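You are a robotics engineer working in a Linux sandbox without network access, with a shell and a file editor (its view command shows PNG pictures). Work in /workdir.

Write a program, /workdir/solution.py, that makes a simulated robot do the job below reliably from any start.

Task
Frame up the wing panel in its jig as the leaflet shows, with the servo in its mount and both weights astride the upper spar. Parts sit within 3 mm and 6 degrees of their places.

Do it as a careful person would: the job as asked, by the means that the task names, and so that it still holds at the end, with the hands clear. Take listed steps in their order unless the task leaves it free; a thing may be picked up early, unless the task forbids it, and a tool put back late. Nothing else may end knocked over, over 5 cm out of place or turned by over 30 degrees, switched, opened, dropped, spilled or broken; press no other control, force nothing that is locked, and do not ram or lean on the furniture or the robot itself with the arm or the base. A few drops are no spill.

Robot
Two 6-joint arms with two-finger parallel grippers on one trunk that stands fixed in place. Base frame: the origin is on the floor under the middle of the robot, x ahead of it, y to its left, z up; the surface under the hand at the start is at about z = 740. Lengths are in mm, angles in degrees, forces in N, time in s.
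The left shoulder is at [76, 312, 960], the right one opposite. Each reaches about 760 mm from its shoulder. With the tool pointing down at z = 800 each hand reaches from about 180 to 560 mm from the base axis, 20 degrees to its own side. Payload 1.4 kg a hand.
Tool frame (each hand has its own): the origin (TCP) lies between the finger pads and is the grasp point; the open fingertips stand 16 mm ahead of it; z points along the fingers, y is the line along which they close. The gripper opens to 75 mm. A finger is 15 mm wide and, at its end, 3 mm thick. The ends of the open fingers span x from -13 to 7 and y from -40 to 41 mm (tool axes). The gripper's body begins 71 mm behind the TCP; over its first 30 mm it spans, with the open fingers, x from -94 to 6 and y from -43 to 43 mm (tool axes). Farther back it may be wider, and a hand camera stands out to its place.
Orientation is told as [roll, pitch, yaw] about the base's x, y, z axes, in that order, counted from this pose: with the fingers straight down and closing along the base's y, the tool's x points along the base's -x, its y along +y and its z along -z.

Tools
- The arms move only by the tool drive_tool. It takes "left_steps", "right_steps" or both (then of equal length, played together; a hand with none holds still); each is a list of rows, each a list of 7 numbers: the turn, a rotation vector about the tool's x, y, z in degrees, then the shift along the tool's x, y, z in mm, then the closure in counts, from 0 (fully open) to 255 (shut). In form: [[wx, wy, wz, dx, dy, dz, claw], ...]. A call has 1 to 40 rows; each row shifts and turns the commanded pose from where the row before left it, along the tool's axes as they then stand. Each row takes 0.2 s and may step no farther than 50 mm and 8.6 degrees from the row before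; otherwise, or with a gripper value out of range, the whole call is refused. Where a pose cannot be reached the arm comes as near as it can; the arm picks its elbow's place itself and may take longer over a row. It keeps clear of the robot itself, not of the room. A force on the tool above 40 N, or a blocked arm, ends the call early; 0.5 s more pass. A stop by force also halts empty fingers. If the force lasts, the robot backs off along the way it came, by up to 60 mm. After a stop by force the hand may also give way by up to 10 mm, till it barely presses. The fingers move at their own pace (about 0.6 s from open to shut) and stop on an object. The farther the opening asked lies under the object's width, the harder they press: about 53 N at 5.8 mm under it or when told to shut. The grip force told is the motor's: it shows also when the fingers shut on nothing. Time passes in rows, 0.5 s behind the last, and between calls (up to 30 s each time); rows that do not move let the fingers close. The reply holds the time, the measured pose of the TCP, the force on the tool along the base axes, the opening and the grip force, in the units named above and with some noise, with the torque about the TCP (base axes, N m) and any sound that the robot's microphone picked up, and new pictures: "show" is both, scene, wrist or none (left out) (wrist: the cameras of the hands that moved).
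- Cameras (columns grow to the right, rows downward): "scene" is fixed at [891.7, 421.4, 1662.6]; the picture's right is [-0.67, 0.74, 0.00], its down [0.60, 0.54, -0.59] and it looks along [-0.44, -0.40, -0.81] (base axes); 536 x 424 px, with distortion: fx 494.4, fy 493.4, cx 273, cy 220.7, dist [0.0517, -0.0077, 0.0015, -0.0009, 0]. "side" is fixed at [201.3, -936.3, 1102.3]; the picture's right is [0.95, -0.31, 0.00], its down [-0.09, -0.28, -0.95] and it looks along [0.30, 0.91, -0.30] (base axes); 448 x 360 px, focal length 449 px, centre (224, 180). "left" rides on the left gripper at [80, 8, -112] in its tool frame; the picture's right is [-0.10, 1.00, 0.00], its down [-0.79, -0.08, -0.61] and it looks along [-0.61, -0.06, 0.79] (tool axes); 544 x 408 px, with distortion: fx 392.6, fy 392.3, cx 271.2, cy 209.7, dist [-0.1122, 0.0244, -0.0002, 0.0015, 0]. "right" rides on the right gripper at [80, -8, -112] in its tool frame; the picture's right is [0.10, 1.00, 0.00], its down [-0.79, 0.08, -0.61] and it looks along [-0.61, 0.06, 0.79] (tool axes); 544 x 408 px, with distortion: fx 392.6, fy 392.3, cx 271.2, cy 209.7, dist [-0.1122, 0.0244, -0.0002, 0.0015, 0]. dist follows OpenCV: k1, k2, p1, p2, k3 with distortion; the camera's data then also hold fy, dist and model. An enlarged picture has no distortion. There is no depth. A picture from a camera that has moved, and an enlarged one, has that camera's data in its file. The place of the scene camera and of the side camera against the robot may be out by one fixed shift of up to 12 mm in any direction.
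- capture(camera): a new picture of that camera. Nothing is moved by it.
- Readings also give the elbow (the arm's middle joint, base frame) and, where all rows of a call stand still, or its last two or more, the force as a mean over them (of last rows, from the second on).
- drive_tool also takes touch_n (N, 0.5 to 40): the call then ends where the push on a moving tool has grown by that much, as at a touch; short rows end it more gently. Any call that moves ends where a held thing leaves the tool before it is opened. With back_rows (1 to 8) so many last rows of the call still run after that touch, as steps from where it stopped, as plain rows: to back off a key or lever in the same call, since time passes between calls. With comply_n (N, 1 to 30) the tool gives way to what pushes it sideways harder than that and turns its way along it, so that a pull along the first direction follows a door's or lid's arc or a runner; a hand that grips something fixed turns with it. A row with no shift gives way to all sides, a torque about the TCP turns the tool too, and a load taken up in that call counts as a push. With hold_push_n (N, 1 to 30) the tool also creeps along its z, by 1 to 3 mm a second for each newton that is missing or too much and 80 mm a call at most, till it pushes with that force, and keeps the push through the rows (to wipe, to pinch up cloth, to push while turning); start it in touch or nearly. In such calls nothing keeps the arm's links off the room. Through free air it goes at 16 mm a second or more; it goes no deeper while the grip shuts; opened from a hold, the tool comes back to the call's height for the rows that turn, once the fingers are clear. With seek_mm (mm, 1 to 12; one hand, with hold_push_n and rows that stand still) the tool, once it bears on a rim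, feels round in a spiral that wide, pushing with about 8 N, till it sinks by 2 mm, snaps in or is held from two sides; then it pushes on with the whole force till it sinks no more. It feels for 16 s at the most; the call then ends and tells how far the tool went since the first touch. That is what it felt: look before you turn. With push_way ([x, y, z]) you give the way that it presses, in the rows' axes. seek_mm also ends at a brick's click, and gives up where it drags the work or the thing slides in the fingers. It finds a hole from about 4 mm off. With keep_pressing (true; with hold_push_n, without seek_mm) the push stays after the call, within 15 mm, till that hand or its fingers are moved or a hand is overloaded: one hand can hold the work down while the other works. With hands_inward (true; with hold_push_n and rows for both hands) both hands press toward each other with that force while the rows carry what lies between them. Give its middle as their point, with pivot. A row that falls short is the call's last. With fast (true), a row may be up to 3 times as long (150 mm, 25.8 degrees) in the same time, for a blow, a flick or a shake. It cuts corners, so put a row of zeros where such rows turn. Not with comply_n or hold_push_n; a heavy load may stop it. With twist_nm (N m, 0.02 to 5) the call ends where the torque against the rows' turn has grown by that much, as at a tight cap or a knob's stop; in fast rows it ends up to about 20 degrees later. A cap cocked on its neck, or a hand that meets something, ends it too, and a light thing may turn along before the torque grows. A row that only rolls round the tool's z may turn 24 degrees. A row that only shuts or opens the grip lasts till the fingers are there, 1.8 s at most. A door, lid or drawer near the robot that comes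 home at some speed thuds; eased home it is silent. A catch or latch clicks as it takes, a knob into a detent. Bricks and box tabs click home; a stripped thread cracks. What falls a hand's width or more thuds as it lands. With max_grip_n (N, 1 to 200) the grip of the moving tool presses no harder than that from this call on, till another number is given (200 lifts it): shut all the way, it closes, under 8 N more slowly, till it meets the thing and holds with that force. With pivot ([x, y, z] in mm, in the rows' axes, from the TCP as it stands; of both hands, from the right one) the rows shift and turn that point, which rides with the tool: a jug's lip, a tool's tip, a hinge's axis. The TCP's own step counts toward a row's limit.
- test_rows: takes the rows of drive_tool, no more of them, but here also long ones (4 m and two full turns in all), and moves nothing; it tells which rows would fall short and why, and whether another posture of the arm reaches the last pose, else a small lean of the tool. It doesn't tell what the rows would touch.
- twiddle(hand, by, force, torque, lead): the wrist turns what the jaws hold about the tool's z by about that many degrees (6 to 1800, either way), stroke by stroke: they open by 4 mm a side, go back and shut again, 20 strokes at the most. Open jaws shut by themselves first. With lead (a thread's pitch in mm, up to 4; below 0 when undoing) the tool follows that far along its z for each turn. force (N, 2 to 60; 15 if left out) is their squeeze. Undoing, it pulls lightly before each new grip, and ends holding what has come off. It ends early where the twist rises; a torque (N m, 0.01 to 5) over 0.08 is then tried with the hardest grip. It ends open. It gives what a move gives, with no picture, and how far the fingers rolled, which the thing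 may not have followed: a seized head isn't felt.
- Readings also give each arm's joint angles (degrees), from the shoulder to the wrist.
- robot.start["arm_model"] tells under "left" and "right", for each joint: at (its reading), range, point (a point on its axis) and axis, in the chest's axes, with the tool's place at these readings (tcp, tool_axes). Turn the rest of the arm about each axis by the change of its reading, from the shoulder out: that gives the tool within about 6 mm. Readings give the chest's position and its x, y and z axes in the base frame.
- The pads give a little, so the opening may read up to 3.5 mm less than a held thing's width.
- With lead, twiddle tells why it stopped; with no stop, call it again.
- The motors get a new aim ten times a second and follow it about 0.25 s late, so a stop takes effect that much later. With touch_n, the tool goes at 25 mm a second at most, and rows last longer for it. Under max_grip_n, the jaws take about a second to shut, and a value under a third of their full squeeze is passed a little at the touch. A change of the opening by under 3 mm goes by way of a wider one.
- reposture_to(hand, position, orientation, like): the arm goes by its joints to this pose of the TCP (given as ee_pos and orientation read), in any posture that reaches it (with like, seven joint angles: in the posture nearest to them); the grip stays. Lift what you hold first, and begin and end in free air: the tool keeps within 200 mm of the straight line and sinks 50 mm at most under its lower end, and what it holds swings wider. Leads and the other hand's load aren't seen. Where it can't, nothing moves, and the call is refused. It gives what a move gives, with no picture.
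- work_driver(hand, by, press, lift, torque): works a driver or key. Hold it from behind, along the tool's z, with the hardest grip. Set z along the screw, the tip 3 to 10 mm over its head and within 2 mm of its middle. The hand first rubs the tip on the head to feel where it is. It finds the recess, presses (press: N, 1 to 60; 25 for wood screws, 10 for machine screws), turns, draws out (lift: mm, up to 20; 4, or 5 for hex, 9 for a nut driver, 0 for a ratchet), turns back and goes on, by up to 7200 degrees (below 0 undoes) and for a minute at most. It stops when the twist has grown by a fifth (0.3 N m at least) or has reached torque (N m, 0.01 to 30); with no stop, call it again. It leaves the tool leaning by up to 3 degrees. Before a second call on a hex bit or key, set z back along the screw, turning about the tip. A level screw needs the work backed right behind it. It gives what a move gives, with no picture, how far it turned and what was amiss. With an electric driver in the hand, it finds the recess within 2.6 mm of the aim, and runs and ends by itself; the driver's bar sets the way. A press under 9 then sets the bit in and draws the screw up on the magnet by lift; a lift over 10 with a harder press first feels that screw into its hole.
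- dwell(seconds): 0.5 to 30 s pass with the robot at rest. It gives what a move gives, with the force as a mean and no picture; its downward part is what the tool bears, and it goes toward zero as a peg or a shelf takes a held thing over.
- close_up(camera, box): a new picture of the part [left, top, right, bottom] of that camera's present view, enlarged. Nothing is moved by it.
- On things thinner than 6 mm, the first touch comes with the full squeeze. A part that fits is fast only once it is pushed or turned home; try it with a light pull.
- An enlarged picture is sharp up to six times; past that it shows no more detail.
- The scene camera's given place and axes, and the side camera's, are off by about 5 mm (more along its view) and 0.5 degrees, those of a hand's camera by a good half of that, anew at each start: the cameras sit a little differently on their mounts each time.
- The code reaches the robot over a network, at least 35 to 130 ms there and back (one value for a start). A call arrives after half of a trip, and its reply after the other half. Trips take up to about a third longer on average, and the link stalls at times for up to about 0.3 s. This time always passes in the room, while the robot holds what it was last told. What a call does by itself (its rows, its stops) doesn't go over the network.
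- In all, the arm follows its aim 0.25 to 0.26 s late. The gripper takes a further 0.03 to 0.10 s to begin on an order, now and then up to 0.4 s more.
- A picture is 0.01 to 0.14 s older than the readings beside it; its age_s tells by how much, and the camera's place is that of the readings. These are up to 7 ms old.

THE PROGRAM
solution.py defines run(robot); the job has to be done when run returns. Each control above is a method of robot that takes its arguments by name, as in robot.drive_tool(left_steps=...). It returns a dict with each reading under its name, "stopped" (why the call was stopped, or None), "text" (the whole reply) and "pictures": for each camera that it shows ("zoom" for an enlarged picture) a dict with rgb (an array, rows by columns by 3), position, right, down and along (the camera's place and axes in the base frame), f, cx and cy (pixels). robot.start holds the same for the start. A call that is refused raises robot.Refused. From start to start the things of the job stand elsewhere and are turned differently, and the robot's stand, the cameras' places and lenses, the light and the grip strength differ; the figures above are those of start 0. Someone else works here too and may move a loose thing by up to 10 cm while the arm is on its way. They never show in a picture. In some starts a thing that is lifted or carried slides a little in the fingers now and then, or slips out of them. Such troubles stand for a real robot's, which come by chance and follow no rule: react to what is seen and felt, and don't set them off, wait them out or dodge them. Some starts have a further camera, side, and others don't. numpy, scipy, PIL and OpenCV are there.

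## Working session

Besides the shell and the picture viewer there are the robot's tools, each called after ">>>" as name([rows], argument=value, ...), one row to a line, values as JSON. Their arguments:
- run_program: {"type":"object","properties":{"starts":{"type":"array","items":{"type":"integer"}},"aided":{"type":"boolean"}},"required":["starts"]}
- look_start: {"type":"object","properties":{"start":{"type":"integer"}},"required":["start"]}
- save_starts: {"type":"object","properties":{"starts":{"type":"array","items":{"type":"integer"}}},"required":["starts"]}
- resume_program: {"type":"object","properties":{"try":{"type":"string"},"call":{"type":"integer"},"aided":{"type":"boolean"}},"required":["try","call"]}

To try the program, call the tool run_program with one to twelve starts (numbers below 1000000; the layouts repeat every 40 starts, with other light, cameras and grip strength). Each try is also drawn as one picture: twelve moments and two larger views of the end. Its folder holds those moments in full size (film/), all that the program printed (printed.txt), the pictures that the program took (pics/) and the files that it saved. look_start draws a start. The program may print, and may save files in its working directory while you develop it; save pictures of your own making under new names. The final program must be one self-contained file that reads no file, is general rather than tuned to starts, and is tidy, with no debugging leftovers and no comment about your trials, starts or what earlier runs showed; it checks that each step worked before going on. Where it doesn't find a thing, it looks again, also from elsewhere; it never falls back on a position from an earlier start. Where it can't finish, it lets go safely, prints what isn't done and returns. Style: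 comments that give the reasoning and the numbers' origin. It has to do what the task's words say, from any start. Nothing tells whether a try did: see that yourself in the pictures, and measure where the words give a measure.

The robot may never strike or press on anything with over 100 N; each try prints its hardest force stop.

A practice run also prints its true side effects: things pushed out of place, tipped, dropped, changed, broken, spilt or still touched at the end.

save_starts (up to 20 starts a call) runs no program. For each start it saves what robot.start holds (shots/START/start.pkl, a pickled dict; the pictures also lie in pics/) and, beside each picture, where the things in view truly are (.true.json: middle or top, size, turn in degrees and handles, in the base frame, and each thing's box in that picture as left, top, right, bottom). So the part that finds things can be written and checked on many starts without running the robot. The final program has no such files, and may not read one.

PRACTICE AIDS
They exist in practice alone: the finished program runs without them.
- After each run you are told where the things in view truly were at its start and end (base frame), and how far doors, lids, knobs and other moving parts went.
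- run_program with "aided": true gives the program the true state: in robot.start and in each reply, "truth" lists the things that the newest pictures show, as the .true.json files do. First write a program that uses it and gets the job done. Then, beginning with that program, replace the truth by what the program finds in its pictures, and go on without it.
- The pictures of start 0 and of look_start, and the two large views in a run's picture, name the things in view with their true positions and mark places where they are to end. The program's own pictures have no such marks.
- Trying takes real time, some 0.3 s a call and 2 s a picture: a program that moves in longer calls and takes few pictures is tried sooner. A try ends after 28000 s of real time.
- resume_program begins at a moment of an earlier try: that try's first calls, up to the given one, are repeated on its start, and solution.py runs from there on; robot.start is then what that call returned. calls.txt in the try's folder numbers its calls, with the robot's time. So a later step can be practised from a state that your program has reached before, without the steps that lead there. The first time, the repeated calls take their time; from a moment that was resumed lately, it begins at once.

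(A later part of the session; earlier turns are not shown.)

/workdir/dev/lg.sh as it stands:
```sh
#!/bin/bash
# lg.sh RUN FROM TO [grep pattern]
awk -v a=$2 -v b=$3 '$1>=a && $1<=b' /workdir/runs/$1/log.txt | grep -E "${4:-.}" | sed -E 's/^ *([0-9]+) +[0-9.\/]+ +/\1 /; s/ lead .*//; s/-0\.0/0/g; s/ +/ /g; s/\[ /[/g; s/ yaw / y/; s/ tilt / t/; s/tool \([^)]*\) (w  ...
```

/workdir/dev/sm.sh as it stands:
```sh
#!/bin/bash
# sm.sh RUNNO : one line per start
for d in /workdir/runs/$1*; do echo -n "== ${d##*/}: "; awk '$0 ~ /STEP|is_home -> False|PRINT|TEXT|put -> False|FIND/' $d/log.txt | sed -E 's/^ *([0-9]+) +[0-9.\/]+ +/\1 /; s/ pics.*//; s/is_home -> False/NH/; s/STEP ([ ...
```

>>> run_program(starts=[80,81,82,90,91,92,93,94,95,96,97,98], aided=true)

```text
start 80: the program ran to its end; ended at 1405 s after 643 calls; force stops 0; side effects: none; picture: runs/027_start80/film.png
truly, at the start (base frame, mm): brown root rib middle [502.0, 197.0, 766.0], turned -90.0 degrees; brown root rib middle [502.0, 337.0, 766.0], turned -90.0 degrees; balsa rib middle [502.0, 365.0, 766.0], turned -90.0 degrees; balsa rib middle [502.0, 141.0, 766.0], turned -90.0 degrees; orange servo rib middle [502.0, 281.0, 766.0], turned -90.0 degrees; orange servo rib middle [502.0, 169.0, 766.0], turned -90.0 degrees; balsa rib middle [502.0, 253.0, 766.0], turned -90.0 degrees; balsa rib middle [502.0, 309.0, 766.0], turned -90.0 degrees; balsa rib middle [502.0, 225.0, 766.0], turned -90.0 degrees; spruce spar middle [432.0, -282.0, 768.0], turned 0.0 degrees; spruce spar middle [432.0, -356.0, 768.0], turned 0.0 degrees; carbon spar middle [432.0, -319.0, 767.0], turned 0.0 degrees; carbon spar middle [432.0, -393.0, 767.0], turned 0.0 degrees; leading edge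 strip middle [432.0, -430.0, 770.0], turned 0.0 degrees; trailing edge strip middle [432.0, -474.0, 768.0], turned 0.0 degrees; servo mount middle [264.0, -239.0, 757.0], turned 40.0 degrees
truly, at the end (base frame, mm): brown root rib middle [467.0, 92.0, 780.0], turned -90.0 degrees; brown root rib middle [467.0, 54.0, 780.0], turned -90.0 degrees; balsa rib middle [467.0, 16.0, 780.0], turned -90.0 degrees; balsa rib middle [467.0, -212.0, 780.0], turned -90.0 degrees; orange servo rib middle [467.0, -60.0, 780.0], turned -90.0 degrees; orange servo rib middle [467.0, -98.0, 780.0], turned -90.0 degrees; balsa rib middle [467.0, -136.0, 780.0], turned -90.0 degrees; balsa rib middle [467.0, -22.0, 780.0], turned -90.0 degrees; balsa rib middle [467.0, -174.0, 780.0], turned -90.0 degrees; spruce spar middle [442.0, -60.0, 770.0], turned 90.0 degrees; spruce spar middle [442.0, -59.0, 790.0], turned 90.0 degrees; carbon spar middle [412.0, -60.0, 786.0], turned 90.0 degrees; carbon spar middle [499.0, -59.0, 783.0], turned 90.0 degrees; leading edge strip middle [385.0, -59.0, 772.0], turned -90.0 degrees; trailing edge strip middle [556.0, -60.0, 770.0], turned -90.0 degrees; servo mount middle [472.0, -79.0, 781.0], turned -90.0 degrees
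[373] the left arm stopped short: None
[387] the fingers did not close on the mount
[393] the left arm stopped short: None
[403] the left arm stopped short: None
[419] the mount is not seen in the fingers
[423] the mount is not seen in the fingers
[504] the weight has moved
[519] the fingers did not close on the weight
[563] the fingers did not close on the weight
[577] the fingers did not close on the weight
[591] the fingers did not close on the weight
[643] The panel is framed up.
calls 643 pics 289 t 1403 real 1857

start 81: the program ran to its end; ended at 1275 s after 593 calls; force stops 0; side effects: none; picture: runs/027_start81/film.png
truly, at the start (base frame, mm): brown root rib middle [502.0, 147.0, 766.0], turned -90.0 degrees; brown root rib middle [502.0, 287.0, 766.0], turned -90.0 degrees; balsa rib middle [502.0, 315.0, 766.0], turned -90.0 degrees; balsa rib middle [502.0, 91.0, 766.0], turned -90.0 degrees; orange servo rib middle [502.0, 231.0, 766.0], turned -90.0 degrees; orange servo rib middle [502.0, 119.0, 766.0], turned -90.0 degrees; balsa rib middle [502.0, 203.0, 766.0], turned -90.0 degrees; balsa rib middle [502.0, 259.0, 766.0], turned -90.0 degrees; balsa rib middle [502.0, 175.0, 766.0], turned -90.0 degrees; spruce spar middle [432.0, -332.0, 768.0], turned 0.0 degrees; spruce spar middle [432.0, -406.0, 768.0], turned 0.0 degrees; carbon spar middle [432.0, -369.0, 767.0], turned 0.0 degrees; carbon spar middle [432.0, -443.0, 767.0], turned 0.0 degrees; leading edge strip middle [546.0, -612.0, 746.0], turned 13.0 degrees; trailing edge strip middle [432.0, -524.0, 768.0], turned 0.0 degrees; servo mount middle [330.0, 234.0, 757.0], turned 68.0 degrees
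truly, at the end (base frame, mm): brown root rib middle [468.0, 42.0, 780.0], turned -90.0 degrees; brown root rib middle [468.0, 4.0, 780.0], turned -90.0 degrees; balsa rib middle [468.0, -34.0, 780.0], turned -90.0 degrees; balsa rib middle [467.0, -262.0, 780.0], turned -90.0 degrees; orange servo rib middle [467.0, -110.0, 780.0], turned -90.0 degrees; orange servo rib middle [467.0, -148.0, 780.0], turned -90.0 degrees; balsa rib middle [467.0, -186.0, 780.0], turned -90.0 degrees; balsa rib middle [468.0, -72.0, 780.0], turned -90.0 degrees; balsa rib middle [467.0, -224.0, 780.0], turned -90.0 degrees; spruce spar middle [442.0, -110.0, 770.0], turned 90.0 degrees; spruce spar middle [442.0, -110.0, 790.0], turned 90.0 degrees; carbon spar middle [412.0, -110.0, 786.0], turned 90.0 degrees; carbon spar middle [499.0, -110.0, 783.0], turned 90.0 degrees; leading edge strip middle [385.0, -110.0, 772.0], turned -90.0 degrees; trailing edge strip middle [556.0, -110.0, 770.0], turned -90.0 degrees; servo mount middle [472.0, -129.0, 781.0], turned -90.0 degrees
[593] The panel is framed up.
calls 593 pics 275 t 1275 real 1673

start 82: the program ran to its end; ended at 1407 s after 657 calls; force stops 1, the hardest at 40 N; side effects: none; picture: runs/027_start82/film.png
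truly, at the start (base frame, mm): brown root rib middle [502.0, 97.0, 766.0], turned -90.0 degrees; brown root rib middle [502.0, 237.0, 766.0], turned -90.0 degrees; balsa rib middle [502.0, 265.0, 766.0], turned -90.0 degrees; balsa rib middle [502.0, 41.0, 766.0], turned -90.0 degrees; orange servo rib middle [502.0, 181.0, 766.0], turned -90.0 degrees; orange servo rib middle [502.0, 69.0, 766.0], turned -90.0 degrees; balsa rib middle [502.0, 153.0, 766.0], turned -90.0 degrees; balsa rib middle [502.0, 209.0, 766.0], turned -90.0 degrees; balsa rib middle [502.0, 125.0, 766.0], turned -90.0 degrees; spruce spar middle [432.0, -382.0, 768.0], turned 0.0 degrees; spruce spar middle [432.0, -456.0, 768.0], turned 0.0 degrees; carbon spar middle [432.0, -419.0, 767.0], turned 0.0 degrees; carbon spar middle [432.0, -493.0, 767.0], turned 0.0 degrees; leading edge strip middle [432.0, -530.0, 770.0], turned 0.0 degrees; trailing edge strip middle [432.0, -574.0, 768.0], turned 0.0 degrees; servo mount middle [288.0, -66.0, 757.0], turned 142.0 degrees
truly, at the end (base frame, mm): brown root rib middle [468.0, -8.0, 780.0], turned -90.0 degrees; brown root rib middle [468.0, -46.0, 780.0], turned -90.0 degrees; balsa rib middle [468.0, -84.0, 780.0], turned -90.0 degrees; balsa rib middle [467.0, -312.0, 780.0], turned -90.0 degrees; orange servo rib middle [468.0, -160.0, 780.0], turned -90.0 degrees; orange servo rib middle [468.0, -198.0, 780.0], turned -90.0 degrees; balsa rib middle [468.0, -236.0, 780.0], turned -90.0 degrees; balsa rib middle [468.0, -122.0, 780.0], turned -90.0 degrees; balsa rib middle [468.0, -274.0, 780.0], turned -90.0 degrees; spruce spar middle [442.0, -160.0, 770.0], turned 90.0 degrees; spruce spar middle [443.0, -161.0, 790.0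], turned 90.0 degrees; carbon spar middle [413.0, -160.0, 786.0], turned 90.0 degrees; carbon spar middle [500.0, -160.0, 783.0], turned 90.0 degrees; leading edge strip middle [385.0, -159.0, 772.0], turned -90.0 degrees; trailing edge strip middle [556.0, -160.0, 770.0], turned -90.0 degrees; servo mount middle [472.0, -178.0, 781.0], turned -90.0 degrees
[657] The panel is framed up.
calls 657 pics 306 t 1406 real 1922

start 90: the program ran to its end; ended at 1017 s after 568 calls; force stops 0; side effects: none; picture: runs/027_start90/film.png
truly, at the start (base frame, mm): brown root rib middle [452.0, 147.0, 766.0], turned -90.0 degrees; brown root rib middle [452.0, 287.0, 766.0], turned -90.0 degrees; balsa rib middle [452.0, 315.0, 766.0], turned -90.0 degrees; balsa rib middle [452.0, 91.0, 766.0], turned -90.0 degrees; orange servo rib middle [452.0, 231.0, 766.0], turned -90.0 degrees; orange servo rib middle [452.0, 119.0, 766.0], turned -90.0 degrees; balsa rib middle [452.0, 203.0, 766.0], turned -90.0 degrees; balsa rib middle [452.0, 259.0, 766.0], turned -90.0 degrees; balsa rib middle [452.0, 175.0, 766.0], turned -90.0 degrees; spruce spar middle [382.0, -332.0, 768.0], turned 0.0 degrees; spruce spar middle [382.0, -406.0, 768.0], turned 0.0 degrees; carbon spar middle [382.0, -369.0, 767.0], turned 0.0 degrees; carbon spar middle [382.0, -443.0, 767.0], turned 0.0 degrees; leading edge strip middle [382.0, -480.0, 770.0], turned 0.0 degrees; trailing edge strip middle [382.0, -524.0, 768.0], turned 0.0 degrees; servo mount middle [211.0, 191.0, 754.0], turned 85.0 degrees
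truly, at the end (base frame, mm): brown root rib middle [458.0, 147.0, 766.0], turned -90.0 degrees; brown root rib middle [452.0, 287.0, 766.0], turned -90.0 degrees; balsa rib middle [452.0, 315.0, 766.0], turned -90.0 degrees; balsa rib middle [452.0, 91.0, 766.0], turned -90.0 degrees; orange servo rib middle [452.0, 231.0, 766.0], turned -90.0 degrees; orange servo rib middle [452.0, 119.0, 766.0], turned -90.0 degrees; balsa rib middle [452.0, 203.0, 766.0], turned -90.0 degrees; balsa rib middle [452.0, 259.0, 766.0], turned -90.0 degrees; balsa rib middle [452.0, 175.0, 766.0], turned -90.0 degrees; spruce spar middle [392.0, -110.0, 772.0], turned 90.0 degrees; spruce spar middle [382.0, -406.0, 768.0], turned 0.0 degrees; carbon spar middle [382.0, -369.0, 767.0], turned 0.0 degrees; carbon spar middle [382.0, -443.0, 767.0], turned 0.0 degrees; leading edge strip middle [382.0, -480.0, 770.0], turned 0.0 degrees; trailing edge strip middle [382.0, -524.0, 768.0], turned 0.0 degrees; servo mount middle [206.0, 192.0, 752.0], turned 90.0 degrees
[274] the brown rib is not where it was
[337] the brown rib is not where it was
[398] the brown rib is not where it was
[567] the brown rib would not go in
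[568] Not done: brown rib in slot 1, brown rib in slot 2, orange rib in slot 6, orange rib in slot 5, balsa rib in slot 9, balsa rib in slot 8, balsa rib in slot 7, balsa rib in slot 4, balsa rib in slot 3, leading edge, trailing edge, front carbon spar, rear carbon spar, upper spar, servo mount, servo, weight by the root, weight by the tip
calls 568 pics 310 t 1017 real 1644

start 91: the program ran to its end; ended at 1212 s after 563 calls; force stops 0; side effects: none; picture: runs/027_start91/film.png
truly, at the start (base frame, mm): brown root rib middle [502.0, 147.0, 766.0], turned -90.0 degrees; brown root rib middle [502.0, 287.0, 766.0], turned -90.0 degrees; balsa rib middle [502.0, 315.0, 766.0], turned -90.0 degrees; balsa rib middle [502.0, 91.0, 766.0], turned -90.0 degrees; orange servo rib middle [502.0, 231.0, 766.0], turned -90.0 degrees; orange servo rib middle [502.0, 119.0, 766.0], turned -90.0 degrees; balsa rib middle [502.0, 203.0, 766.0], turned -90.0 degrees; balsa rib middle [502.0, 259.0, 766.0], turned -90.0 degrees; balsa rib middle [502.0, 175.0, 766.0], turned -90.0 degrees; spruce spar middle [432.0, -332.0, 768.0], turned 0.0 degrees; spruce spar middle [432.0, -406.0, 768.0], turned 0.0 degrees; carbon spar middle [432.0, -369.0, 767.0], turned 0.0 degrees; carbon spar middle [432.0, -443.0, 767.0], turned 0.0 degrees; leading edge strip middle [432.0, -480.0, 770.0], turned 0.0 degrees; trailing edge strip middle [432.0, -524.0, 768.0], turned 0.0 degrees; servo mount middle [259.0, -101.0, 754.0], turned -16.0 degrees
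truly, at the end (base frame, mm): brown root rib middle [468.0, 42.0, 780.0], turned -90.0 degrees; brown root rib middle [467.0, 4.0, 780.0], turned -90.0 degrees; balsa rib middle [467.0, -34.0, 780.0], turned -90.0 degrees; balsa rib middle [466.0, -262.0, 780.0], turned -90.0 degrees; orange servo rib middle [467.0, -110.0, 780.0], turned -90.0 degrees; orange servo rib middle [466.0, -149.0, 780.0], turned -90.0 degrees; balsa rib middle [467.0, -186.0, 780.0], turned -90.0 degrees; balsa rib middle [467.0, -72.0, 780.0], turned -90.0 degrees; balsa rib middle [466.0, -224.0, 780.0], turned -90.0 degrees; spruce spar middle [442.0, -109.0, 770.0], turned 90.0 degrees; spruce spar middle [442.0, -109.0, 790.0], turned 90.0 degrees; carbon spar middle [412.0, -109.0, 786.0], turned 90.0 degrees; carbon spar middle [499.0, -109.0, 783.0], turned 90.0 degrees; leading edge strip middle [385.0, -110.0, 772.0], turned -90.0 degrees; trailing edge strip middle [556.0, -109.0, 770.0], turned -90.0 degrees; servo mount middle [472.0, -129.0, 781.0], turned -90.0 degrees
[486] the weight is not where it was
[563] The panel is framed up.
calls 563 pics 262 t 1211 real 1540

start 92: the program ran to its end; ended at 2057 s after 707 calls; force stops 0; side effects: none; picture: runs/027_start92/film.png
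truly, at the start (base frame, mm): brown root rib middle [502.0, 97.0, 766.0], turned -90.0 degrees; brown root rib middle [502.0, 237.0, 766.0], turned -90.0 degrees; balsa rib middle [502.0, 265.0, 766.0], turned -90.0 degrees; balsa rib middle [502.0, 41.0, 766.0], turned -90.0 degrees; orange servo rib middle [502.0, 181.0, 766.0], turned -90.0 degrees; orange servo rib middle [502.0, 69.0, 766.0], turned -90.0 degrees; balsa rib middle [502.0, 153.0, 766.0], turned -90.0 degrees; balsa rib middle [502.0, 209.0, 766.0], turned -90.0 degrees; balsa rib middle [502.0, 125.0, 766.0], turned -90.0 degrees; spruce spar middle [432.0, -382.0, 768.0], turned 0.0 degrees; spruce spar middle [432.0, -456.0, 768.0], turned 0.0 degrees; carbon spar middle [432.0, -419.0, 767.0], turned 0.0 degrees; carbon spar middle [432.0, -493.0, 767.0], turned 0.0 degrees; leading edge strip middle [432.0, -530.0, 770.0], turned 0.0 degrees; trailing edge strip middle [432.0, -574.0, 768.0], turned 0.0 degrees; servo mount middle [366.0, 265.0, 757.0], turned -5.0 degrees
truly, at the end (base frame, mm): brown root rib middle [467.0, -8.0, 780.0], turned -90.0 degrees; brown root rib middle [467.0, -46.0, 780.0], turned -90.0 degrees; balsa rib middle [467.0, -84.0, 780.0], turned -90.0 degrees; balsa rib middle [467.0, -312.0, 780.0], turned -90.0 degrees; orange servo rib middle [467.0, -160.0, 780.0], turned -90.0 degrees; orange servo rib middle [467.0, -198.0, 780.0], turned -90.0 degrees; balsa rib middle [467.0, -236.0, 780.0], turned -90.0 degrees; balsa rib middle [467.0, -122.0, 780.0], turned -90.0 degrees; balsa rib middle [467.0, -274.0, 780.0], turned -90.0 degrees; spruce spar middle [442.0, -160.0, 770.0], turned 90.0 degrees; spruce spar middle [432.0, -456.0, 768.0],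 turned 0.0 degrees; carbon spar middle [432.0, -419.0, 767.0], turned 0.0 degrees; carbon spar middle [432.0, -493.0, 767.0], turned 0.0 degrees; leading edge strip middle [386.0, -160.0, 772.0], turned -90.0 degrees; trailing edge strip middle [432.0, -574.0, 768.0], turned 0.0 degrees; servo mount middle [366.0, 265.0, 757.0], turned -5.0 degrees
[650] the trailing edge is not where it was
[655] the trailing edge is not where it was
[660] the trailing edge is not where it was
[665] the trailing edge is not where it was
[670] the trailing edge is not where it was
[675] the trailing edge is not where it was
[680] the trailing edge is not where it was
[685] the trailing edge is not where it was
[690] the trailing edge is not where it was
[695] the trailing edge is not where it was
[700] the trailing edge is not where it was
[705] the trailing edge is not where it was
[706] the trailing edge would not go in
[707] Not done: trailing edge, front carbon spar, rear carbon spar, upper spar, servo mount, servo, weight by the root, weight by the tip
calls 707 pics 314 t 2057 real 2028

start 93: the program ran to its end; ended at 1093 s after 500 calls; force stops 0; side effects: none; picture: runs/027_start93/film.png
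truly, at the start (base frame, mm): brown root rib middle [502.0, 247.0, 766.0], turned -90.0 degrees; brown root rib middle [502.0, 387.0, 766.0], turned -90.0 degrees; balsa rib middle [502.0, 415.0, 766.0], turned -90.0 degrees; balsa rib middle [502.0, 191.0, 766.0], turned -90.0 degrees; orange servo rib middle [502.0, 331.0, 766.0], turned -90.0 degrees; orange servo rib middle [502.0, 219.0, 766.0], turned -90.0 degrees; balsa rib middle [502.0, 303.0, 766.0], turned -90.0 degrees; balsa rib middle [502.0, 359.0, 766.0], turned -90.0 degrees; balsa rib middle [502.0, 275.0, 766.0], turned -90.0 degrees; spruce spar middle [432.0, -232.0, 768.0], turned 0.0 degrees; spruce spar middle [432.0, -306.0, 768.0], turned 0.0 degrees; carbon spar middle [432.0, -269.0, 767.0], turned 0.0 degrees; carbon spar middle [432.0, -343.0, 767.0], turned 0.0 degrees; leading edge strip middle [432.0, -380.0, 770.0], turned 0.0 degrees; trailing edge strip middle [432.0, -424.0, 768.0], turned 0.0 degrees; servo mount middle [259.0, 204.0, 754.0], turned -116.0 degrees
truly, at the end (base frame, mm): brown root rib middle [467.0, 142.0, 780.0], turned -90.0 degrees; brown root rib middle [467.0, 104.0, 780.0], turned -90.0 degrees; balsa rib middle [467.0, 66.0, 780.0], turned -90.0 degrees; balsa rib middle [467.0, -162.0, 780.0], turned -90.0 degrees; orange servo rib middle [467.0, -9.0, 780.0], turned -90.0 degrees; orange servo rib middle [467.0, -47.0, 780.0], turned -90.0 degrees; balsa rib middle [467.0, -86.0, 780.0], turned -90.0 degrees; balsa rib middle [467.0, 28.0, 780.0], turned -90.0 degrees; balsa rib middle [467.0, -124.0, 780.0], turned -90.0 degrees; spruce spar middle [442.0, -10.0, 770.0], turned 90.0 degrees; spruce spar middle [442.0, -9.0, 790.0], turned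 90.0 degrees; carbon spar middle [412.0, -9.0, 786.0], turned 90.0 degrees; carbon spar middle [499.0, -9.0, 783.0], turned 90.0 degrees; leading edge strip middle [385.0, -10.0, 772.0], turned -90.0 degrees; trailing edge strip middle [556.0, -9.0, 770.0], turned -90.0 degrees; servo mount middle [473.0, -28.0, 781.0], turned 90.0 degrees
[385] the right arm stopped short: None
[500] The panel is framed up.
calls 500 pics 234 t 1093 real 1445

start 94: the program ran to its end; ended at 1070 s after 517 calls; force stops 0; side effects: none; picture: runs/027_start94/film.png
truly, at the start (base frame, mm): brown root rib middle [552.0, 197.0, 766.0], turned -90.0 degrees; brown root rib middle [552.0, 337.0, 766.0], turned -90.0 degrees; balsa rib middle [552.0, 365.0, 766.0], turned -90.0 degrees; balsa rib middle [552.0, 141.0, 766.0], turned -90.0 degrees; orange servo rib middle [552.0, 281.0, 766.0], turned -90.0 degrees; orange servo rib middle [552.0, 169.0, 766.0], turned -90.0 degrees; balsa rib middle [552.0, 253.0, 766.0], turned -90.0 degrees; balsa rib middle [552.0, 309.0, 766.0], turned -90.0 degrees; balsa rib middle [552.0, 225.0, 766.0], turned -90.0 degrees; spruce spar middle [482.0, -282.0, 768.0], turned 0.0 degrees; spruce spar middle [482.0, -356.0, 768.0], turned 0.0 degrees; carbon spar middle [482.0, -319.0, 767.0], turned 0.0 degrees; carbon spar middle [482.0, -393.0, 767.0], turned 0.0 degrees; leading edge strip middle [482.0, -430.0, 770.0], turned 0.0 degrees; trailing edge strip middle [482.0, -474.0, 768.0], turned 0.0 degrees; servo mount middle [328.0, 92.0, 757.0], turned 142.0 degrees
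truly, at the end (base frame, mm): brown root rib middle [517.0, 92.0, 780.0], turned -90.0 degrees; brown root rib middle [517.0, 54.0, 780.0], turned -90.0 degrees; balsa rib middle [517.0, 16.0, 780.0], turned -90.0 degrees; balsa rib middle [517.0, -212.0, 780.0], turned -90.0 degrees; orange servo rib middle [517.0, -60.0, 780.0], turned -90.0 degrees; orange servo rib middle [517.0, -98.0, 780.0], turned -90.0 degrees; balsa rib middle [517.0, -136.0, 780.0], turned -90.0 degrees; balsa rib middle [517.0, -22.0, 780.0], turned -90.0 degrees; balsa rib middle [517.0, -174.0, 780.0], turned -90.0 degrees; spruce spar middle [492.0, -59.0, 770.0], turned 90.0 degrees; spruce spar middle [493.0, -59.0, 790.0], turned 90.0 degrees; carbon spar middle [462.0, -59.0, 786.0], turned 90.0 degrees; carbon spar middle [549.0, -59.0, 783.0], turned 90.0 degrees; leading edge strip middle [435.0, -60.0, 772.0], turned -90.0 degrees; trailing edge strip middle [606.0, -60.0, 770.0], turned -90.0 degrees; servo mount middle [523.0, -78.0, 781.0], turned 90.0 degrees
[517] The panel is framed up.
calls 517 pics 242 t 1069 real 1439

start 95: the program ran to its end; ended at 1306 s after 604 calls; force stops 0; side effects: none; picture: runs/027_start95/film.png
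truly, at the start (base frame, mm): brown root rib middle [552.0, 147.0, 766.0], turned -90.0 degrees; brown root rib middle [552.0, 287.0, 766.0], turned -90.0 degrees; balsa rib middle [552.0, 315.0, 766.0], turned -90.0 degrees; balsa rib middle [552.0, 91.0, 766.0], turned -90.0 degrees; orange servo rib middle [552.0, 231.0, 766.0], turned -90.0 degrees; orange servo rib middle [552.0, 119.0, 766.0], turned -90.0 degrees; balsa rib middle [552.0, 203.0, 766.0], turned -90.0 degrees; balsa rib middle [552.0, 259.0, 766.0], turned -90.0 degrees; balsa rib middle [552.0, 175.0, 766.0], turned -90.0 degrees; spruce spar middle [482.0, -332.0, 768.0], turned 0.0 degrees; spruce spar middle [482.0, -406.0, 768.0], turned 0.0 degrees; carbon spar middle [482.0, -369.0, 767.0], turned 0.0 degrees; carbon spar middle [482.0, -443.0, 767.0], turned 0.0 degrees; leading edge strip middle [482.0, -480.0, 770.0], turned 0.0 degrees; trailing edge strip middle [482.0, -524.0, 768.0], turned 0.0 degrees; servo mount middle [359.0, -126.0, 757.0], turned 108.0 degrees
truly, at the end (base frame, mm): brown root rib middle [517.0, 43.0, 780.0], turned -90.0 degrees; brown root rib middle [517.0, 4.0, 780.0], turned -90.0 degrees; balsa rib middle [517.0, -34.0, 780.0], turned -90.0 degrees; balsa rib middle [516.0, -262.0, 780.0], turned -90.0 degrees; orange servo rib middle [516.0, -110.0, 780.0], turned -90.0 degrees; orange servo rib middle [516.0, -148.0, 780.0], turned -90.0 degrees; balsa rib middle [516.0, -185.0, 780.0], turned -90.0 degrees; balsa rib middle [517.0, -72.0, 780.0], turned -90.0 degrees; balsa rib middle [516.0, -223.0, 780.0], turned -90.0 degrees; spruce spar middle [491.0, -110.0, 770.0], turned 90.0 degrees; spruce spar middle [492.0, -109.0, 790.0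], turned 90.0 degrees; carbon spar middle [462.0, -110.0, 786.0], turned 90.0 degrees; carbon spar middle [548.0, -110.0, 783.0], turned 90.0 degrees; leading edge strip middle [435.0, -109.0, 772.0], turned -90.0 degrees; trailing edge strip middle [605.0, -110.0, 770.0], turned -90.0 degrees; servo mount middle [522.0, -129.0, 781.0], turned 90.0 degrees
[81] the orange rib is not where it was
[604] The panel is framed up.
calls 604 pics 278 t 1306 real 1684

start 96: the program ran to its end; ended at 8446 s after 2558 calls; force stops 0; side effects: none; picture: runs/027_start96/film.png
truly, at the start (base frame, mm): brown root rib middle [552.0, 247.0, 766.0], turned -90.0 degrees; brown root rib middle [552.0, 387.0, 766.0], turned -90.0 degrees; balsa rib middle [552.0, 415.0, 766.0], turned -90.0 degrees; balsa rib middle [552.0, 191.0, 766.0], turned -90.0 degrees; orange servo rib middle [552.0, 331.0, 766.0], turned -90.0 degrees; orange servo rib middle [552.0, 219.0, 766.0], turned -90.0 degrees; balsa rib middle [552.0, 303.0, 766.0], turned -90.0 degrees; balsa rib middle [552.0, 359.0, 766.0], turned -90.0 degrees; balsa rib middle [552.0, 275.0, 766.0], turned -90.0 degrees; spruce spar middle [482.0, -232.0, 768.0], turned 0.0 degrees; spruce spar middle [482.0, -306.0, 768.0], turned 0.0 degrees; carbon spar middle [482.0, -269.0, 767.0], turned 0.0 degrees; carbon spar middle [482.0, -343.0, 767.0], turned 0.0 degrees; leading edge strip middle [482.0, -380.0, 770.0], turned 0.0 degrees; trailing edge strip middle [482.0, -424.0, 768.0], turned 0.0 degrees; servo mount middle [340.0, -64.0, 757.0], turned -105.0 degrees
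truly, at the end (base frame, mm): brown root rib middle [517.0, 104.0, 780.0], turned -90.0 degrees; brown root rib middle [552.0, 387.0, 766.0], turned -90.0 degrees; balsa rib middle [552.0, 415.0, 766.0], turned -90.0 degrees; orange servo rib middle [517.0, -48.0, 780.0], turned -90.0 degrees; orange servo rib middle [517.0, 143.0, 780.0], turned -90.0 degrees; balsa rib middle [552.0, 303.0, 766.0], turned -90.0 degrees; balsa rib middle [552.0, 359.0, 766.0], turned -90.0 degrees; balsa rib middle [552.0, 275.0, 766.0], turned -90.0 degrees; spruce spar middle [492.0, -10.0, 770.0], turned 90.0 degrees; spruce spar middle [482.0, -306.0, 768.0], turned 0.0 degrees; carbon spar middle [482.0, -269.0, 767.0], turned 0.0 degrees; carbon spar middle [482.0, -343.0, 767.0], turned 0.0 degrees; leading edge strip middle [482.0, -380.0, 770.0], turned 0.0 degrees; trailing edge strip middle [482.0, -424.0, 768.0], turned 0.0 degrees; servo mount middle [340.0, -64.0, 757.0], turned -105.0 degrees; wing servo middle [373.0, 142.0, 765.0], turned 9.0 degrees
[533] no hand can grip the orange rib as it seems to lie
[782] no hand can grip the orange rib as it seems to lie
[1307] no hand can grip the orange rib as it seems to lie
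[1333] no hand can grip the orange rib as it seems to lie
[1649] no hand can grip the orange rib as it seems to lie
[2557] the orange rib was not found
[2558] Not done: orange rib in slot 5, balsa rib in slot 9, balsa rib in slot 8, balsa rib in slot 7, balsa rib in slot 4, balsa rib in slot 3, leading edge, trailing edge, front carbon spar, rear carbon spar, upper spar, servo mount, servo, weight by the root, weight by the tip
calls 2558 pics 1276 t 8446 real 7937

start 97: the program ran to its end; ended at 1186 s after 558 calls; force stops 0; side effects: none; picture: runs/027_start97/film.png
truly, at the start (base frame, mm): brown root rib middle [552.0, 147.0, 766.0], turned -90.0 degrees; brown root rib middle [552.0, 287.0, 766.0], turned -90.0 degrees; balsa rib middle [552.0, 315.0, 766.0], turned -90.0 degrees; balsa rib middle [552.0, 91.0, 766.0], turned -90.0 degrees; orange servo rib middle [552.0, 231.0, 766.0], turned -90.0 degrees; orange servo rib middle [552.0, 119.0, 766.0], turned -90.0 degrees; balsa rib middle [552.0, 203.0, 766.0], turned -90.0 degrees; balsa rib middle [552.0, 259.0, 766.0], turned -90.0 degrees; balsa rib middle [552.0, 175.0, 766.0], turned -90.0 degrees; spruce spar middle [482.0, -332.0, 768.0], turned 0.0 degrees; spruce spar middle [482.0, -406.0, 768.0], turned 0.0 degrees; carbon spar middle [482.0, -369.0, 767.0], turned 0.0 degrees; carbon spar middle [482.0, -443.0, 767.0], turned 0.0 degrees; leading edge strip middle [482.0, -480.0, 770.0], turned 0.0 degrees; trailing edge strip middle [482.0, -524.0, 768.0], turned 0.0 degrees; servo mount middle [301.0, -98.0, 752.0], turned 105.0 degrees
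truly, at the end (base frame, mm): brown root rib middle [517.0, 42.0, 780.0], turned -90.0 degrees; brown root rib middle [517.0, 4.0, 780.0], turned -90.0 degrees; balsa rib middle [517.0, -34.0, 780.0], turned -90.0 degrees; balsa rib middle [517.0, -262.0, 780.0], turned -90.0 degrees; orange servo rib middle [517.0, -110.0, 780.0], turned -90.0 degrees; orange servo rib middle [517.0, -148.0, 780.0], turned -90.0 degrees; balsa rib middle [517.0, -186.0, 780.0], turned -90.0 degrees; balsa rib middle [517.0, -72.0, 780.0], turned -90.0 degrees; balsa rib middle [517.0, -224.0, 780.0], turned -90.0 degrees; spruce spar middle [492.0, -110.0, 770.0], turned 90.0 degrees; spruce spar middle [492.0, -109.0, 790.0], turned 90.0 degrees; carbon spar middle [462.0, -109.0, 786.0], turned 90.0 degrees; carbon spar middle [549.0, -109.0, 783.0], turned 90.0 degrees; leading edge strip middle [435.0, -110.0, 772.0], turned -90.0 degrees; trailing edge strip middle [605.0, -110.0, 770.0], turned -90.0 degrees; servo mount middle [522.0, -129.0, 781.0], turned 90.0 degrees
[481] the weight is not where it was
[558] The panel is framed up.
calls 558 pics 261 t 1186 real 1499

start 98: the program ran to its end; ended at 1749 s after 729 calls; force stops 0; side effects: none; picture: runs/027_start98/film.png
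truly, at the start (base frame, mm): brown root rib middle [452.0, 197.0, 766.0], turned -90.0 degrees; brown root rib middle [452.0, 337.0, 766.0], turned -90.0 degrees; balsa rib middle [452.0, 365.0, 766.0], turned -90.0 degrees; balsa rib middle [452.0, 141.0, 766.0], turned -90.0 degrees; orange servo rib middle [452.0, 281.0, 766.0], turned -90.0 degrees; orange servo rib middle [452.0, 169.0, 766.0], turned -90.0 degrees; balsa rib middle [452.0, 253.0, 766.0], turned -90.0 degrees; balsa rib middle [452.0, 309.0, 766.0], turned -90.0 degrees; balsa rib middle [452.0, 225.0, 766.0], turned -90.0 degrees; spruce spar middle [382.0, -282.0, 768.0], turned 0.0 degrees; spruce spar middle [382.0, -356.0, 768.0], turned 0.0 degrees; carbon spar middle [382.0, -319.0, 767.0], turned 0.0 degrees; carbon spar middle [382.0, -393.0, 767.0], turned 0.0 degrees; leading edge strip middle [382.0, -430.0, 770.0], turned 0.0 degrees; trailing edge strip middle [382.0, -474.0, 768.0], turned 0.0 degrees; servo mount middle [253.0, -71.0, 757.0], turned 145.0 degrees
truly, at the end (base frame, mm): brown root rib middle [416.0, 92.0, 780.0], turned -90.0 degrees; brown root rib middle [416.0, 54.0, 780.0], turned -90.0 degrees; balsa rib middle [417.0, 16.0, 780.0], turned -90.0 degrees; balsa rib middle [418.0, -212.0, 780.0], turned -90.0 degrees; orange servo rib middle [417.0, -60.0, 780.0], turned -90.0 degrees; orange servo rib middle [417.0, -100.0, 780.0], turned -90.0 degrees; balsa rib middle [417.0, -136.0, 780.0], turned -90.0 degrees; balsa rib middle [417.0, -22.0, 780.0], turned -90.0 degrees; balsa rib middle [417.0, -174.0, 780.0], turned -90.0 degrees; spruce spar middle [392.0, -60.0, 770.0], turned 90.0 degrees; spruce spar middle [392.0, -59.0, 790.0], turned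 90.0 degrees; carbon spar middle [362.0, -59.0, 786.0], turned 90.0 degrees; carbon spar middle [449.0, -59.0, 783.0], turned 90.0 degrees; leading edge strip middle [335.0, -60.0, 772.0], turned -90.0 degrees; trailing edge strip middle [506.0, -59.0, 770.0], turned -90.0 degrees; servo mount middle [422.0, -80.0, 782.0], turned 90.0 degrees
[383] no hand can grip the servo as it seems to lie
[422] no hand can grip the servo as it seems to lie
[454] no hand can grip the servo as it seems to lie
[482] no hand can grip the servo as it seems to lie
[520] no hand can grip the servo as it seems to lie
[548] no hand can grip the servo as it seems to lie
[576] no hand can grip the servo as it seems to lie
[604] no hand can grip the servo as it seems to lie
[632] no hand can grip the servo as it seems to lie
[670] no hand can grip the servo as it seems to lie
[698] no hand can grip the servo as it seems to lie
[726] no hand can grip the servo as it seems to lie
[727] the servo would not go in
[729] Not done: servo, weight by the root, weight by the tip
calls 729 pics 331 t 1749 real 1912
```

```bash
cd /workdir && dev/sm.sh 027 | sed -E 's/[0-9]+ (S[0-9]+|NH);/\1 /g' | cut -c1-520
```

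```text
== 027_start80: S0 S1 S2 S3 S4 S5 NH NH S6 S7 NH S8 S9 S10 S11 S12 NH S13 NH S14 S15 338 FIND;353 FIND;355 FIND;360 FIND;373 the left arm stopped short: None;377 TEXT ["left hand out of reach, approached as far as the arm can: row 4 (row 4: the arm;387 the fingers did not close on the mount;393 the left arm stopped short: None;397 TEXT ["left hand out of reach, approached as far as the arm can: row 1 (row 1: the arm;403 the left arm stopped short: None;409 TEXT ["left hand out of reach, approached as far as the arm
== 027_start81: S0 S1 S2 S3 S4 S5 S6 S7 S8 S9 S10 267 FIND;S11 327 FIND;S12 S13 S14 NH NH S15 431 FIND;440 FIND;457 FIND;466 FIND;S16 S17 NH NH S18 593 The panel is framed up.;
== 027_start82: S0 S1 NH S2 NH S3 S4 NH S5 S6 NH S7 NH S8 S9 S10 S11 S12 S13 S14 S15 400 FIND;406 FIND;425 FIND;430 FIND;NH NH NH NH NH NH NH NH 488 put -> False;S16 S17 NH NH NH NH S18 657 The panel is framed up.;
== 027_start90: S0 S1 NH NH NH NH NH NH NH NH 88 put -> False;NH NH NH NH NH NH NH NH 144 put -> False;NH NH NH NH NH NH NH NH 201 put -> False;NH NH NH NH NH NH NH NH 256 put -> False;274 the brown rib is not where it was;275 FIND;NH NH NH NH NH NH NH NH 320 put -> False;337 the brown rib is not where it was;338 FIND;NH NH NH NH NH NH NH NH 381 put -> False;398 the brown rib is not where it was;399 FIND;NH NH NH NH NH NH NH NH 442 put -> False;NH NH NH NH NH NH NH NH 500 put -> False;NH NH NH NH NH NH NH NH 553 pu
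== 027_start91: S0 S1 S2 S3 NH S4 NH S5 S6 S7 S8 S9 NH S10 S11 S12 S13 S14 S15 363 FIND;369 FIND;371 FIND;377 FIND;S16 S17 486 the weight is not where it was;487 FIND;S18 563 The panel is framed up.;
== 027_start92: S0 S1 S2 S3 S4 S5 S6 NH S7 NH S8 S9 S10 S11 285 FIND;650 the trailing edge is not where it was;651 FIND;655 the trailing edge is not where it was;656 FIND;660 the trailing edge is not where it was;661 FIND;665 the trailing edge is not where it was;666 FIND;670 the trailing edge is not where it was;671 FIND;675 the trailing edge is not where it was;676 FIND;680 the trailing edge is not where it was;681 FIND;685 the trailing edge is not where it was;686 FIND;690 the trailing edge is not where it was;6
== 027_start93: S0 S1 S2 S3 S4 S5 NH S6 NH S7 NH S8 NH S9 S10 S11 S12 S13 S14 S15 351 FIND;360 FIND;366 FIND;370 FIND;385 the right arm stopped short: None;S16 S17 S18 500 The panel is framed up.;
== 027_start94: S0 S1 S2 S3 S4 S5 S6 S7 S8 NH S9 NH S10 S11 S12 S13 NH S14 S15 388 FIND;394 FIND;399 FIND;402 FIND;S16 S17 S18 517 The panel is framed up.;
== 027_start95: S0 S1 S2 S3 81 the orange rib is not where it was;82 FIND;S4 S5 NH S6 S7 S8 NH S9 S10 S11 S12 S13 S14 S15 442 FIND;447 FIND;451 FIND;454 FIND;S16 S17 S18 S18 604 The panel is framed up.;
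== 027_start96: S0 S1 S2 S3 S4 98 FIND;533 no hand can grip the orange rib as it seems to lie;534 FIND;782 no hand can grip the orange rib as it seems to lie;783 FIND;1307 no hand can grip the orange rib as it seems to lie;1308 FIND;1333 no hand can grip the orange rib as it seems to lie;1334 FIND;1649 no hand can grip the orange rib as it seems to lie;1650 FIND;2557 the orange rib was not found;2558 NOT DONE;
== 027_start97: S0 S1 S2 S3 S4 S5 NH S6 S7 S8 S9 NH S10 S11 S12 S13 S14 S15 403 FIND;409 FIND;429 FIND;434 FIND;S16 S17 481 the weight is not where it was;482 FIND;S18 558 The panel is framed up.;
== 027_start98: S0 S1 S2 S3 S4 S5 S6 S7 S8 NH S9 S10 S11 S12 S13 S14 S15 333 FIND;339 FIND;354 FIND;359 FIND;S16 383 no hand can grip the servo as it seems to lie;384 FIND;422 no hand can grip the servo as it seems to lie;423 FIND;454 no hand can grip the servo as it seems to lie;455 FIND;482 no hand can grip the servo as it seems to lie;483 FIND;520 no hand can grip the servo as it seems to lie;521 FIND;548 no hand can grip the servo as it seems to lie;549 FIND;576 no hand can grip the servo as it seems to lie;577
```

```bash
cd /workdir && dev/lg.sh 027_start90 18 75 'stock|PLAN|play|load|NUDGE|is_home ->|PRINT|locate|STEP' | cut -c1-170
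```

```text
18 play l 18 tool (-150.7 400.1 169.7|0.3 -39.9 -43.2) w 74.8 F [1.3 -0.4 0.5] 
20 play r 26 tool (-168.2 -318.1 131.9|-0.3 -10.1 -0.1) w 0.1 F [1.3 -1. 0.2] 
21 stock balsa rib (35.0 201.0 -14.0|0.0 0.0 0.0) TRUE [35. 201. 0.] y-90.0 t0 off [0. 0. 0.2]
21 stock orange rib (35.0 229.0 -14.0|0.0 0.0 0.0) TRUE [35. 229. 0.] y-90.0 t0 off [0. 0. 0.2]
21 stock brown rib (35.0 257.0 -14.0|0.0 0.0 0.0) TRUE [35. 257. 0.] y-90.0 t0 off [0. 0. 0.2]
21 stock balsa rib (35.0 285.0 -14.0|0.0 0.0 0.0) TRUE [35. 285. 0.] y-90.0 t0 off [0. 0. 0.2]
21 stock balsa rib (35.0 313.0 -14.0|0.0 0.0 0.0) TRUE [35. 313. 0.] y-90.0 t0 off [0. 0. 0.2]
21 stock orange rib (35.0 341.0 -14.0|0.0 0.0 0.0) TRUE [35. 341. 0.] y-90.0 t0 off [0. 0. 0.2]
21 stock balsa rib (35.0 369.0 -14.0|0.0 0.0 0.0) TRUE [35. 369. 0.] y-90.0 t0 off [0. 0. 0.2]
21 stock brown rib (35.0 397.0 -14.0|0.0 0.0 0.0) TRUE [35. 397. 0.] y-90.0 t0 off [0. 0. 0.2]
21 stock balsa rib (35.0 425.0 -14.0|0.0 0.0 0.0) TRUE [35. 425. 0.] y-90.0 t0 off [0. 0. 0.2]
21 stock spruce spar (-34.7 -221.6 -2.0|0 0 89.9) TRUE [-35. -222. 2.] y0.0 t0 off [-0.3 -0.4 -0. ]
21 stock carbon spar (-34.4 -258.6 -2.0|0.0 0.0 90.0) TRUE [-35. -259. 1.] y0.0 t0 off [-0.6 -0.4 -0. ]
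21 stock spruce spar (-35.0 -295.4 -2.0|0.0 -0.4 90.0) TRUE [-35. -296. 2.] y0.0 t0 off [-0. -0.6 0. ]
21 stock carbon spar (-35.0 -332.4 -2.0|0.0 0 90.0) TRUE [-35. -333. 1.] y0.0 t0 off [0. -0.6 -0. ]
21 stock leading edge (-35.0 -370.0 -1.9|0 -0.1 89.8) TRUE [-35. -370. 4.] y0.0 t0 off [0. -0. -0.4]
21 stock trailing edge (-35.0 -414.2 -2.1|0 0.0 89.8) TRUE [-35. -414. 2.] y0.0 t0 off [-0. 0.2 0.2]
21 stock mount None 
21 stock servo None 
21 stock weight None 
21 stock weight None 
21 STEP 0 lower spar pics 11
21 PLAN spruce spar right tip [0. 19. 3.] from (-55.2 -221.6 17.0|0.0 0 -0.1) to (-25.0 -20.5 19.0|0.0 0.0 90.0) cost 1.6 final T open 24 24
22 play r 17 tool (-56.8 -221.5 31.3|0 0.4 0.1) w 24.2 F [0.1 -0.6 1. ] 
23 locate r spruce spar T 0.98 122 (-34.7 -222.5 -2.0|0.0 -0.1 89.9) TRUE [-35. -222. 2.] y0.0 t0 off [-0.3 0.5 -0. ]
24 play r 7 tool (-56.8 -222.3 16.4|0.0 0.2 -0.4) w 24.2 F [-0.9 1.2 0.2] 
25 locate r spruce spar T 0.99 119 (-34.7 -221.9 -2.0|0.0 -0.3 89.9) TRUE [-35. -222. 2.] y0.0 t0 off [-0.3 -0.1 -0. ]
26 play r 7 tool (-55.0 -222.0 16.6|0.5 0 0) w 24.2 F [0.6 0.2 0.2] 
27 locate r spruce spar T 1.00 117 (-34.7 -222.0 -1.9|0.1 -0.6 89.8) TRUE [-35. -222. 2.] y0.0 t0 off [-0.3 0. -0.1]
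28 play r 3 tool (-56.1 -221.2 17.3|0.6 0.2 0.1) w 7.3 F [2.2 -0.1 0.1] 
30 play r 42 w 6.9 F [0.2 -0.5 2.1] held (-23.4 -0.6 37.3|0 0.2 179.7)
31 load own T 1.00 53 (-24.8 -1.8 36.9|0.2 -0.1 179.9) slid [-0.2 -0.3 -0.2] TRUE [-25. -3. 41.] y90.0 t1 off [-0.2 -1.2 0.1]
32 load side T 0.94 163 [153|153] (-24.8 -3.5 37.2|0.4 -0.1 179.9) slid [0.1 1.7 -0.3] TRUE [-25. -3. 41.] y90.0 t1 off [-0.2 0.5 -0.2]
33 play r 6 w 6.9 F [0.2 -0.3 -0.2] held (-25.2 0.6 28.9|0 -0.2 -179.9)
34 load own T 1.00 45 (-25.8 0.0 28.7|0.0 -0.1 -179.9) slid [-0.1 -0.3 -0.2] TRUE [-26. 0. 33.] y90.0 t1 off [-0.2 -0. 0.3]
35 play r 7 w 6.9 F [-0.2 -0.2 0.3] held (-25.1 -0.2 28.0|0 0.1 -180.0)
36 play r 10 w 6.9 F [0.2 1.2 0.9] held (-25.2 0.1 9.1|-0.1 0.1 -179.9)
37 load own T 1.00 43 (-26.6 0.6 8.5|0 -0.2 -179.7) slid [-0.2 -0.3 -0.2] TRUE [-27. 1. 13.] y90.0 t1 off [-0.4 0.4 0.5]
38 play r 7 w 6.9 F [-2.5 -1.3 0.2] held (-24.8 -1.8 8.5|0.1 0.1 179.8)
39 play r 7 w 6.9 F [-0.5 -0.5 0.3] held (-27.0 0.4 8.1|0.2 -0.2 180.0)
40 play r 7 w 6.9 F [-0.9 -1.7 0.2] held (-25.3 0.3 8.9|0.1 0 179.9)
41 play r 12 w 6.9 F [1.1 0.8 2.4] held (-24.1 1.3 0.2|-0.1 0.2 -179.9)
42 load own T 1.00 52 (-25.3 0.7 -0.3|0.0 -0.1 -180.0) slid [-0.2 -0.4 -0.1] TRUE [-25. 1. 4.] y90.0 t1 off [0.2 0.3 0.3]
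43 load side T 0.99 140 [138|138] (-25.3 0.1 -0.3|-0.2 -0.1 -180.0) slid [-0.2 0.6 0.1] TRUE [-25. 1. 4.] y90.0 t1 off [0.3 0.9 0.3]
43 is_home -> T
44 play r 3 tool (-25.2 -19.2 19.6|-0.1 0.0 89.6) w 24.1 F [-0.4 -0.2 -0.1] 
45 play r 8 tool (-24.2 -18.7 50.1|-0.2 -0.1 89.6) w 24.1 F [-3.6 -2.5 -0.1] 
46 locate l spruce spar T 1.00 184 [184|178] (-25.0 0.5 -0.2|0 0.1 179.9) TRUE [-25. 1. 4.] y90.0 t0 off [-0. 0.5 0.2]
46 STEP 1 brown rib in slot 1 pics 21
46 PLAN brown rib left tip [-28. 0. 20.] from (1.4 257.0 21.1|0.0 -15.0 0.0) to (-33.6 152.0 35.1|0.0 -15.0 0.0) cost 7.5 final T open 20 9
47 play r 37 tool (-148.6 -400.1 170.0|0.1 -40.0 43.1) w 74.7 F [0.1 1.5 -0.4] 
49 play l 30 tool (-0.7 257.9 40.1|0.2 -14.7 0.0) w 19.6 F [-0.1 0. 0.9] 
50 locate l brown rib T 0.68 71 (35.0 256.7 -14.1|-0.8 0.1 -0.1) TRUE [35. 257. 0.] y-90.0 t0 off [0. 0.1 0.3]
51 play l 9 tool (1.7 258.0 20.9|-0.8 -14.9 0.2) w 19.6 F [1. -0.5 0. ] 
52 locate l brown rib T 0.59 61 (34.9 256.8 -14.2|-0.4 0.1 -0.1) TRUE [35. 257. 0.] y-90.0 t0 off [0.1 0.1 0.4]
53 play l 3 tool (0.9 257.7 20.9|-0.8 -14.7 0.3) w 3.3 F [-0.4 -0.5 0.5] 
54 play l 22 w 3.3 F [-0.6 0.1 0.7] held (-0.2 151.2 37.9|-0.3 0.1 0.0)
55 load own T 0.83 44 (-0.6 152.0 37.7|-0.1 0.2 0.4) slid [-0.1 -0.2 -0.2] TRUE [-1. 152. 52.] y-90.0 t0 off [-0.4 -0.1 0.5]
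56 load side T 0.93 100 [92|84] (-0.6 152.0 38.1|-0.1 0.1 0.4) slid [-0.1 -0.1 -0.4] TRUE [-1. 152. 52.] y-90.0 t0 off [-0.4 -0.1 0.1]
57 play l 15 w 3.3 F [0.2 0. 0.9] held (0.1 152.5 11.7|-0.1 0.0 -0.1)
58 load own T 0.81 43 (-0.9 152.1 11.3|0.0 0.2 -0.1) slid [-0.1 -0.2 -0.2] TRUE [-1. 152. 26.] y-90.0 t0 off [-0.2 -0.1 0.9]
59 play l 14 w 3.3 F [-2.3 0.6 4.3] held (0.7 151.1 5.0|-0.2 -0.3 -0.2)
60 load own T 0.87 46 (0.9 151.6 5.4|0 -0.3 -0.2) slid [-0.2 -0.1 -0.2] TRUE [1. 151. 20.] y-90.0 t0 off [0.2 -0.6 0.8]
61 load side T 0.50 70 [1|3] (0.9 151.6 5.4|0 -0.2 -0.2) slid [0.1 -0.1 0. ] TRUE [1. 151. 20.] y-90.0 t0 off [0.1 -0.6 0.8]
61 is_home -> False
61 NUDGE
62 play l 23 w 3.3 F [2.5 -1.4 3.6] held (-0.6 151.3 5.6|0 0 -0.3)
63 load own T 0.70 37 (-0.4 152.0 5.2|0.1 0.1 -0.3) slid [-0.1 -0.1 -0.2] TRUE [0. 152. 20.] y-90.0 t0 off [0.4 -0. 1. ]
64 load side T 0.50 69 [0|0] (-0.3 152.0 5.2|0.1 -0.1 -0.3) slid [-0.2 -0. 0.1] TRUE [0. 152. 20.] y-90.0 t0 off [0.3 -0. 1. ]
64 is_home -> False
65 play l 9 w 3.3 F [-0.3 -0.5 0.7] held (0.1 152.0 10.1|-0.2 0.0 0.1)
66 load own T 0.85 47 (-0.6 151.5 10.0|-0.2 0.1 0) slid [-0. -0.1 -0.2] TRUE [-1. 151. 25.] y-90.0 t0 off [-0.5 -0.6 1.2]
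67 play l 13 w 3.3 F [-0.5 -0.1 5.8] held (0.3 152.3 5.2|-0.2 0.0 0.1)
68 load own T 0.91 48 (-0.3 152.0 5.0|0 0.2 0.1) slid [-0.1 -0.2 -0.1] TRUE [0. 152. 20.] y-90.0 t0 off [0.2 0. 1.2]
69 load side False 0.47 64 [-8|-6] (-0.3 152.0 5.0|0 0.2 0.1) slid [0. -0. -0.] TRUE [0. 152. 20.] y-90.0 t0 off [0.2 0. 1.2]
69 is_home -> False
69 NUDGE
70 play l 23 w 3.3 F [-2.1 0.3 5.5] held (0.6 152.1 4.9|-0.3 0.3 -0.1)
71 load own T 0.87 46 (0.3 151.7 4.9|-0.2 0.3 -0.2) slid [-0.1 -0.1 -0.2] TRUE [0. 152. 20.] y-90.0 t1 off [-0.3 0.2 1.3]
72 load side False 0.49 67 [-4|-5] (0.3 151.7 4.9|-0.2 0.3 -0.2) slid [0. 0. 0.] TRUE [0. 152. 20.] y-90.0 t1 off [-0.3 0.2 1.3]
72 is_home -> False
73 play l 9 w 3.3 F [0.3 1.3 1.2] held (-0.2 151.9 11.3|-0.1 0 -0.1)
74 load own T 0.91 48 (0.4 152.9 10.9|-0.2 0.1 0) slid [0.1 -0.1 -0.4] TRUE [0. 153. 26.] y-90.0 t0 off [-0.4 0.1 1.3]
75 play l 14 w 3.3 F [-2.4 0.1 4.4] held (1.3 152.8 5.2|0.0 -0.2 0.1)
```

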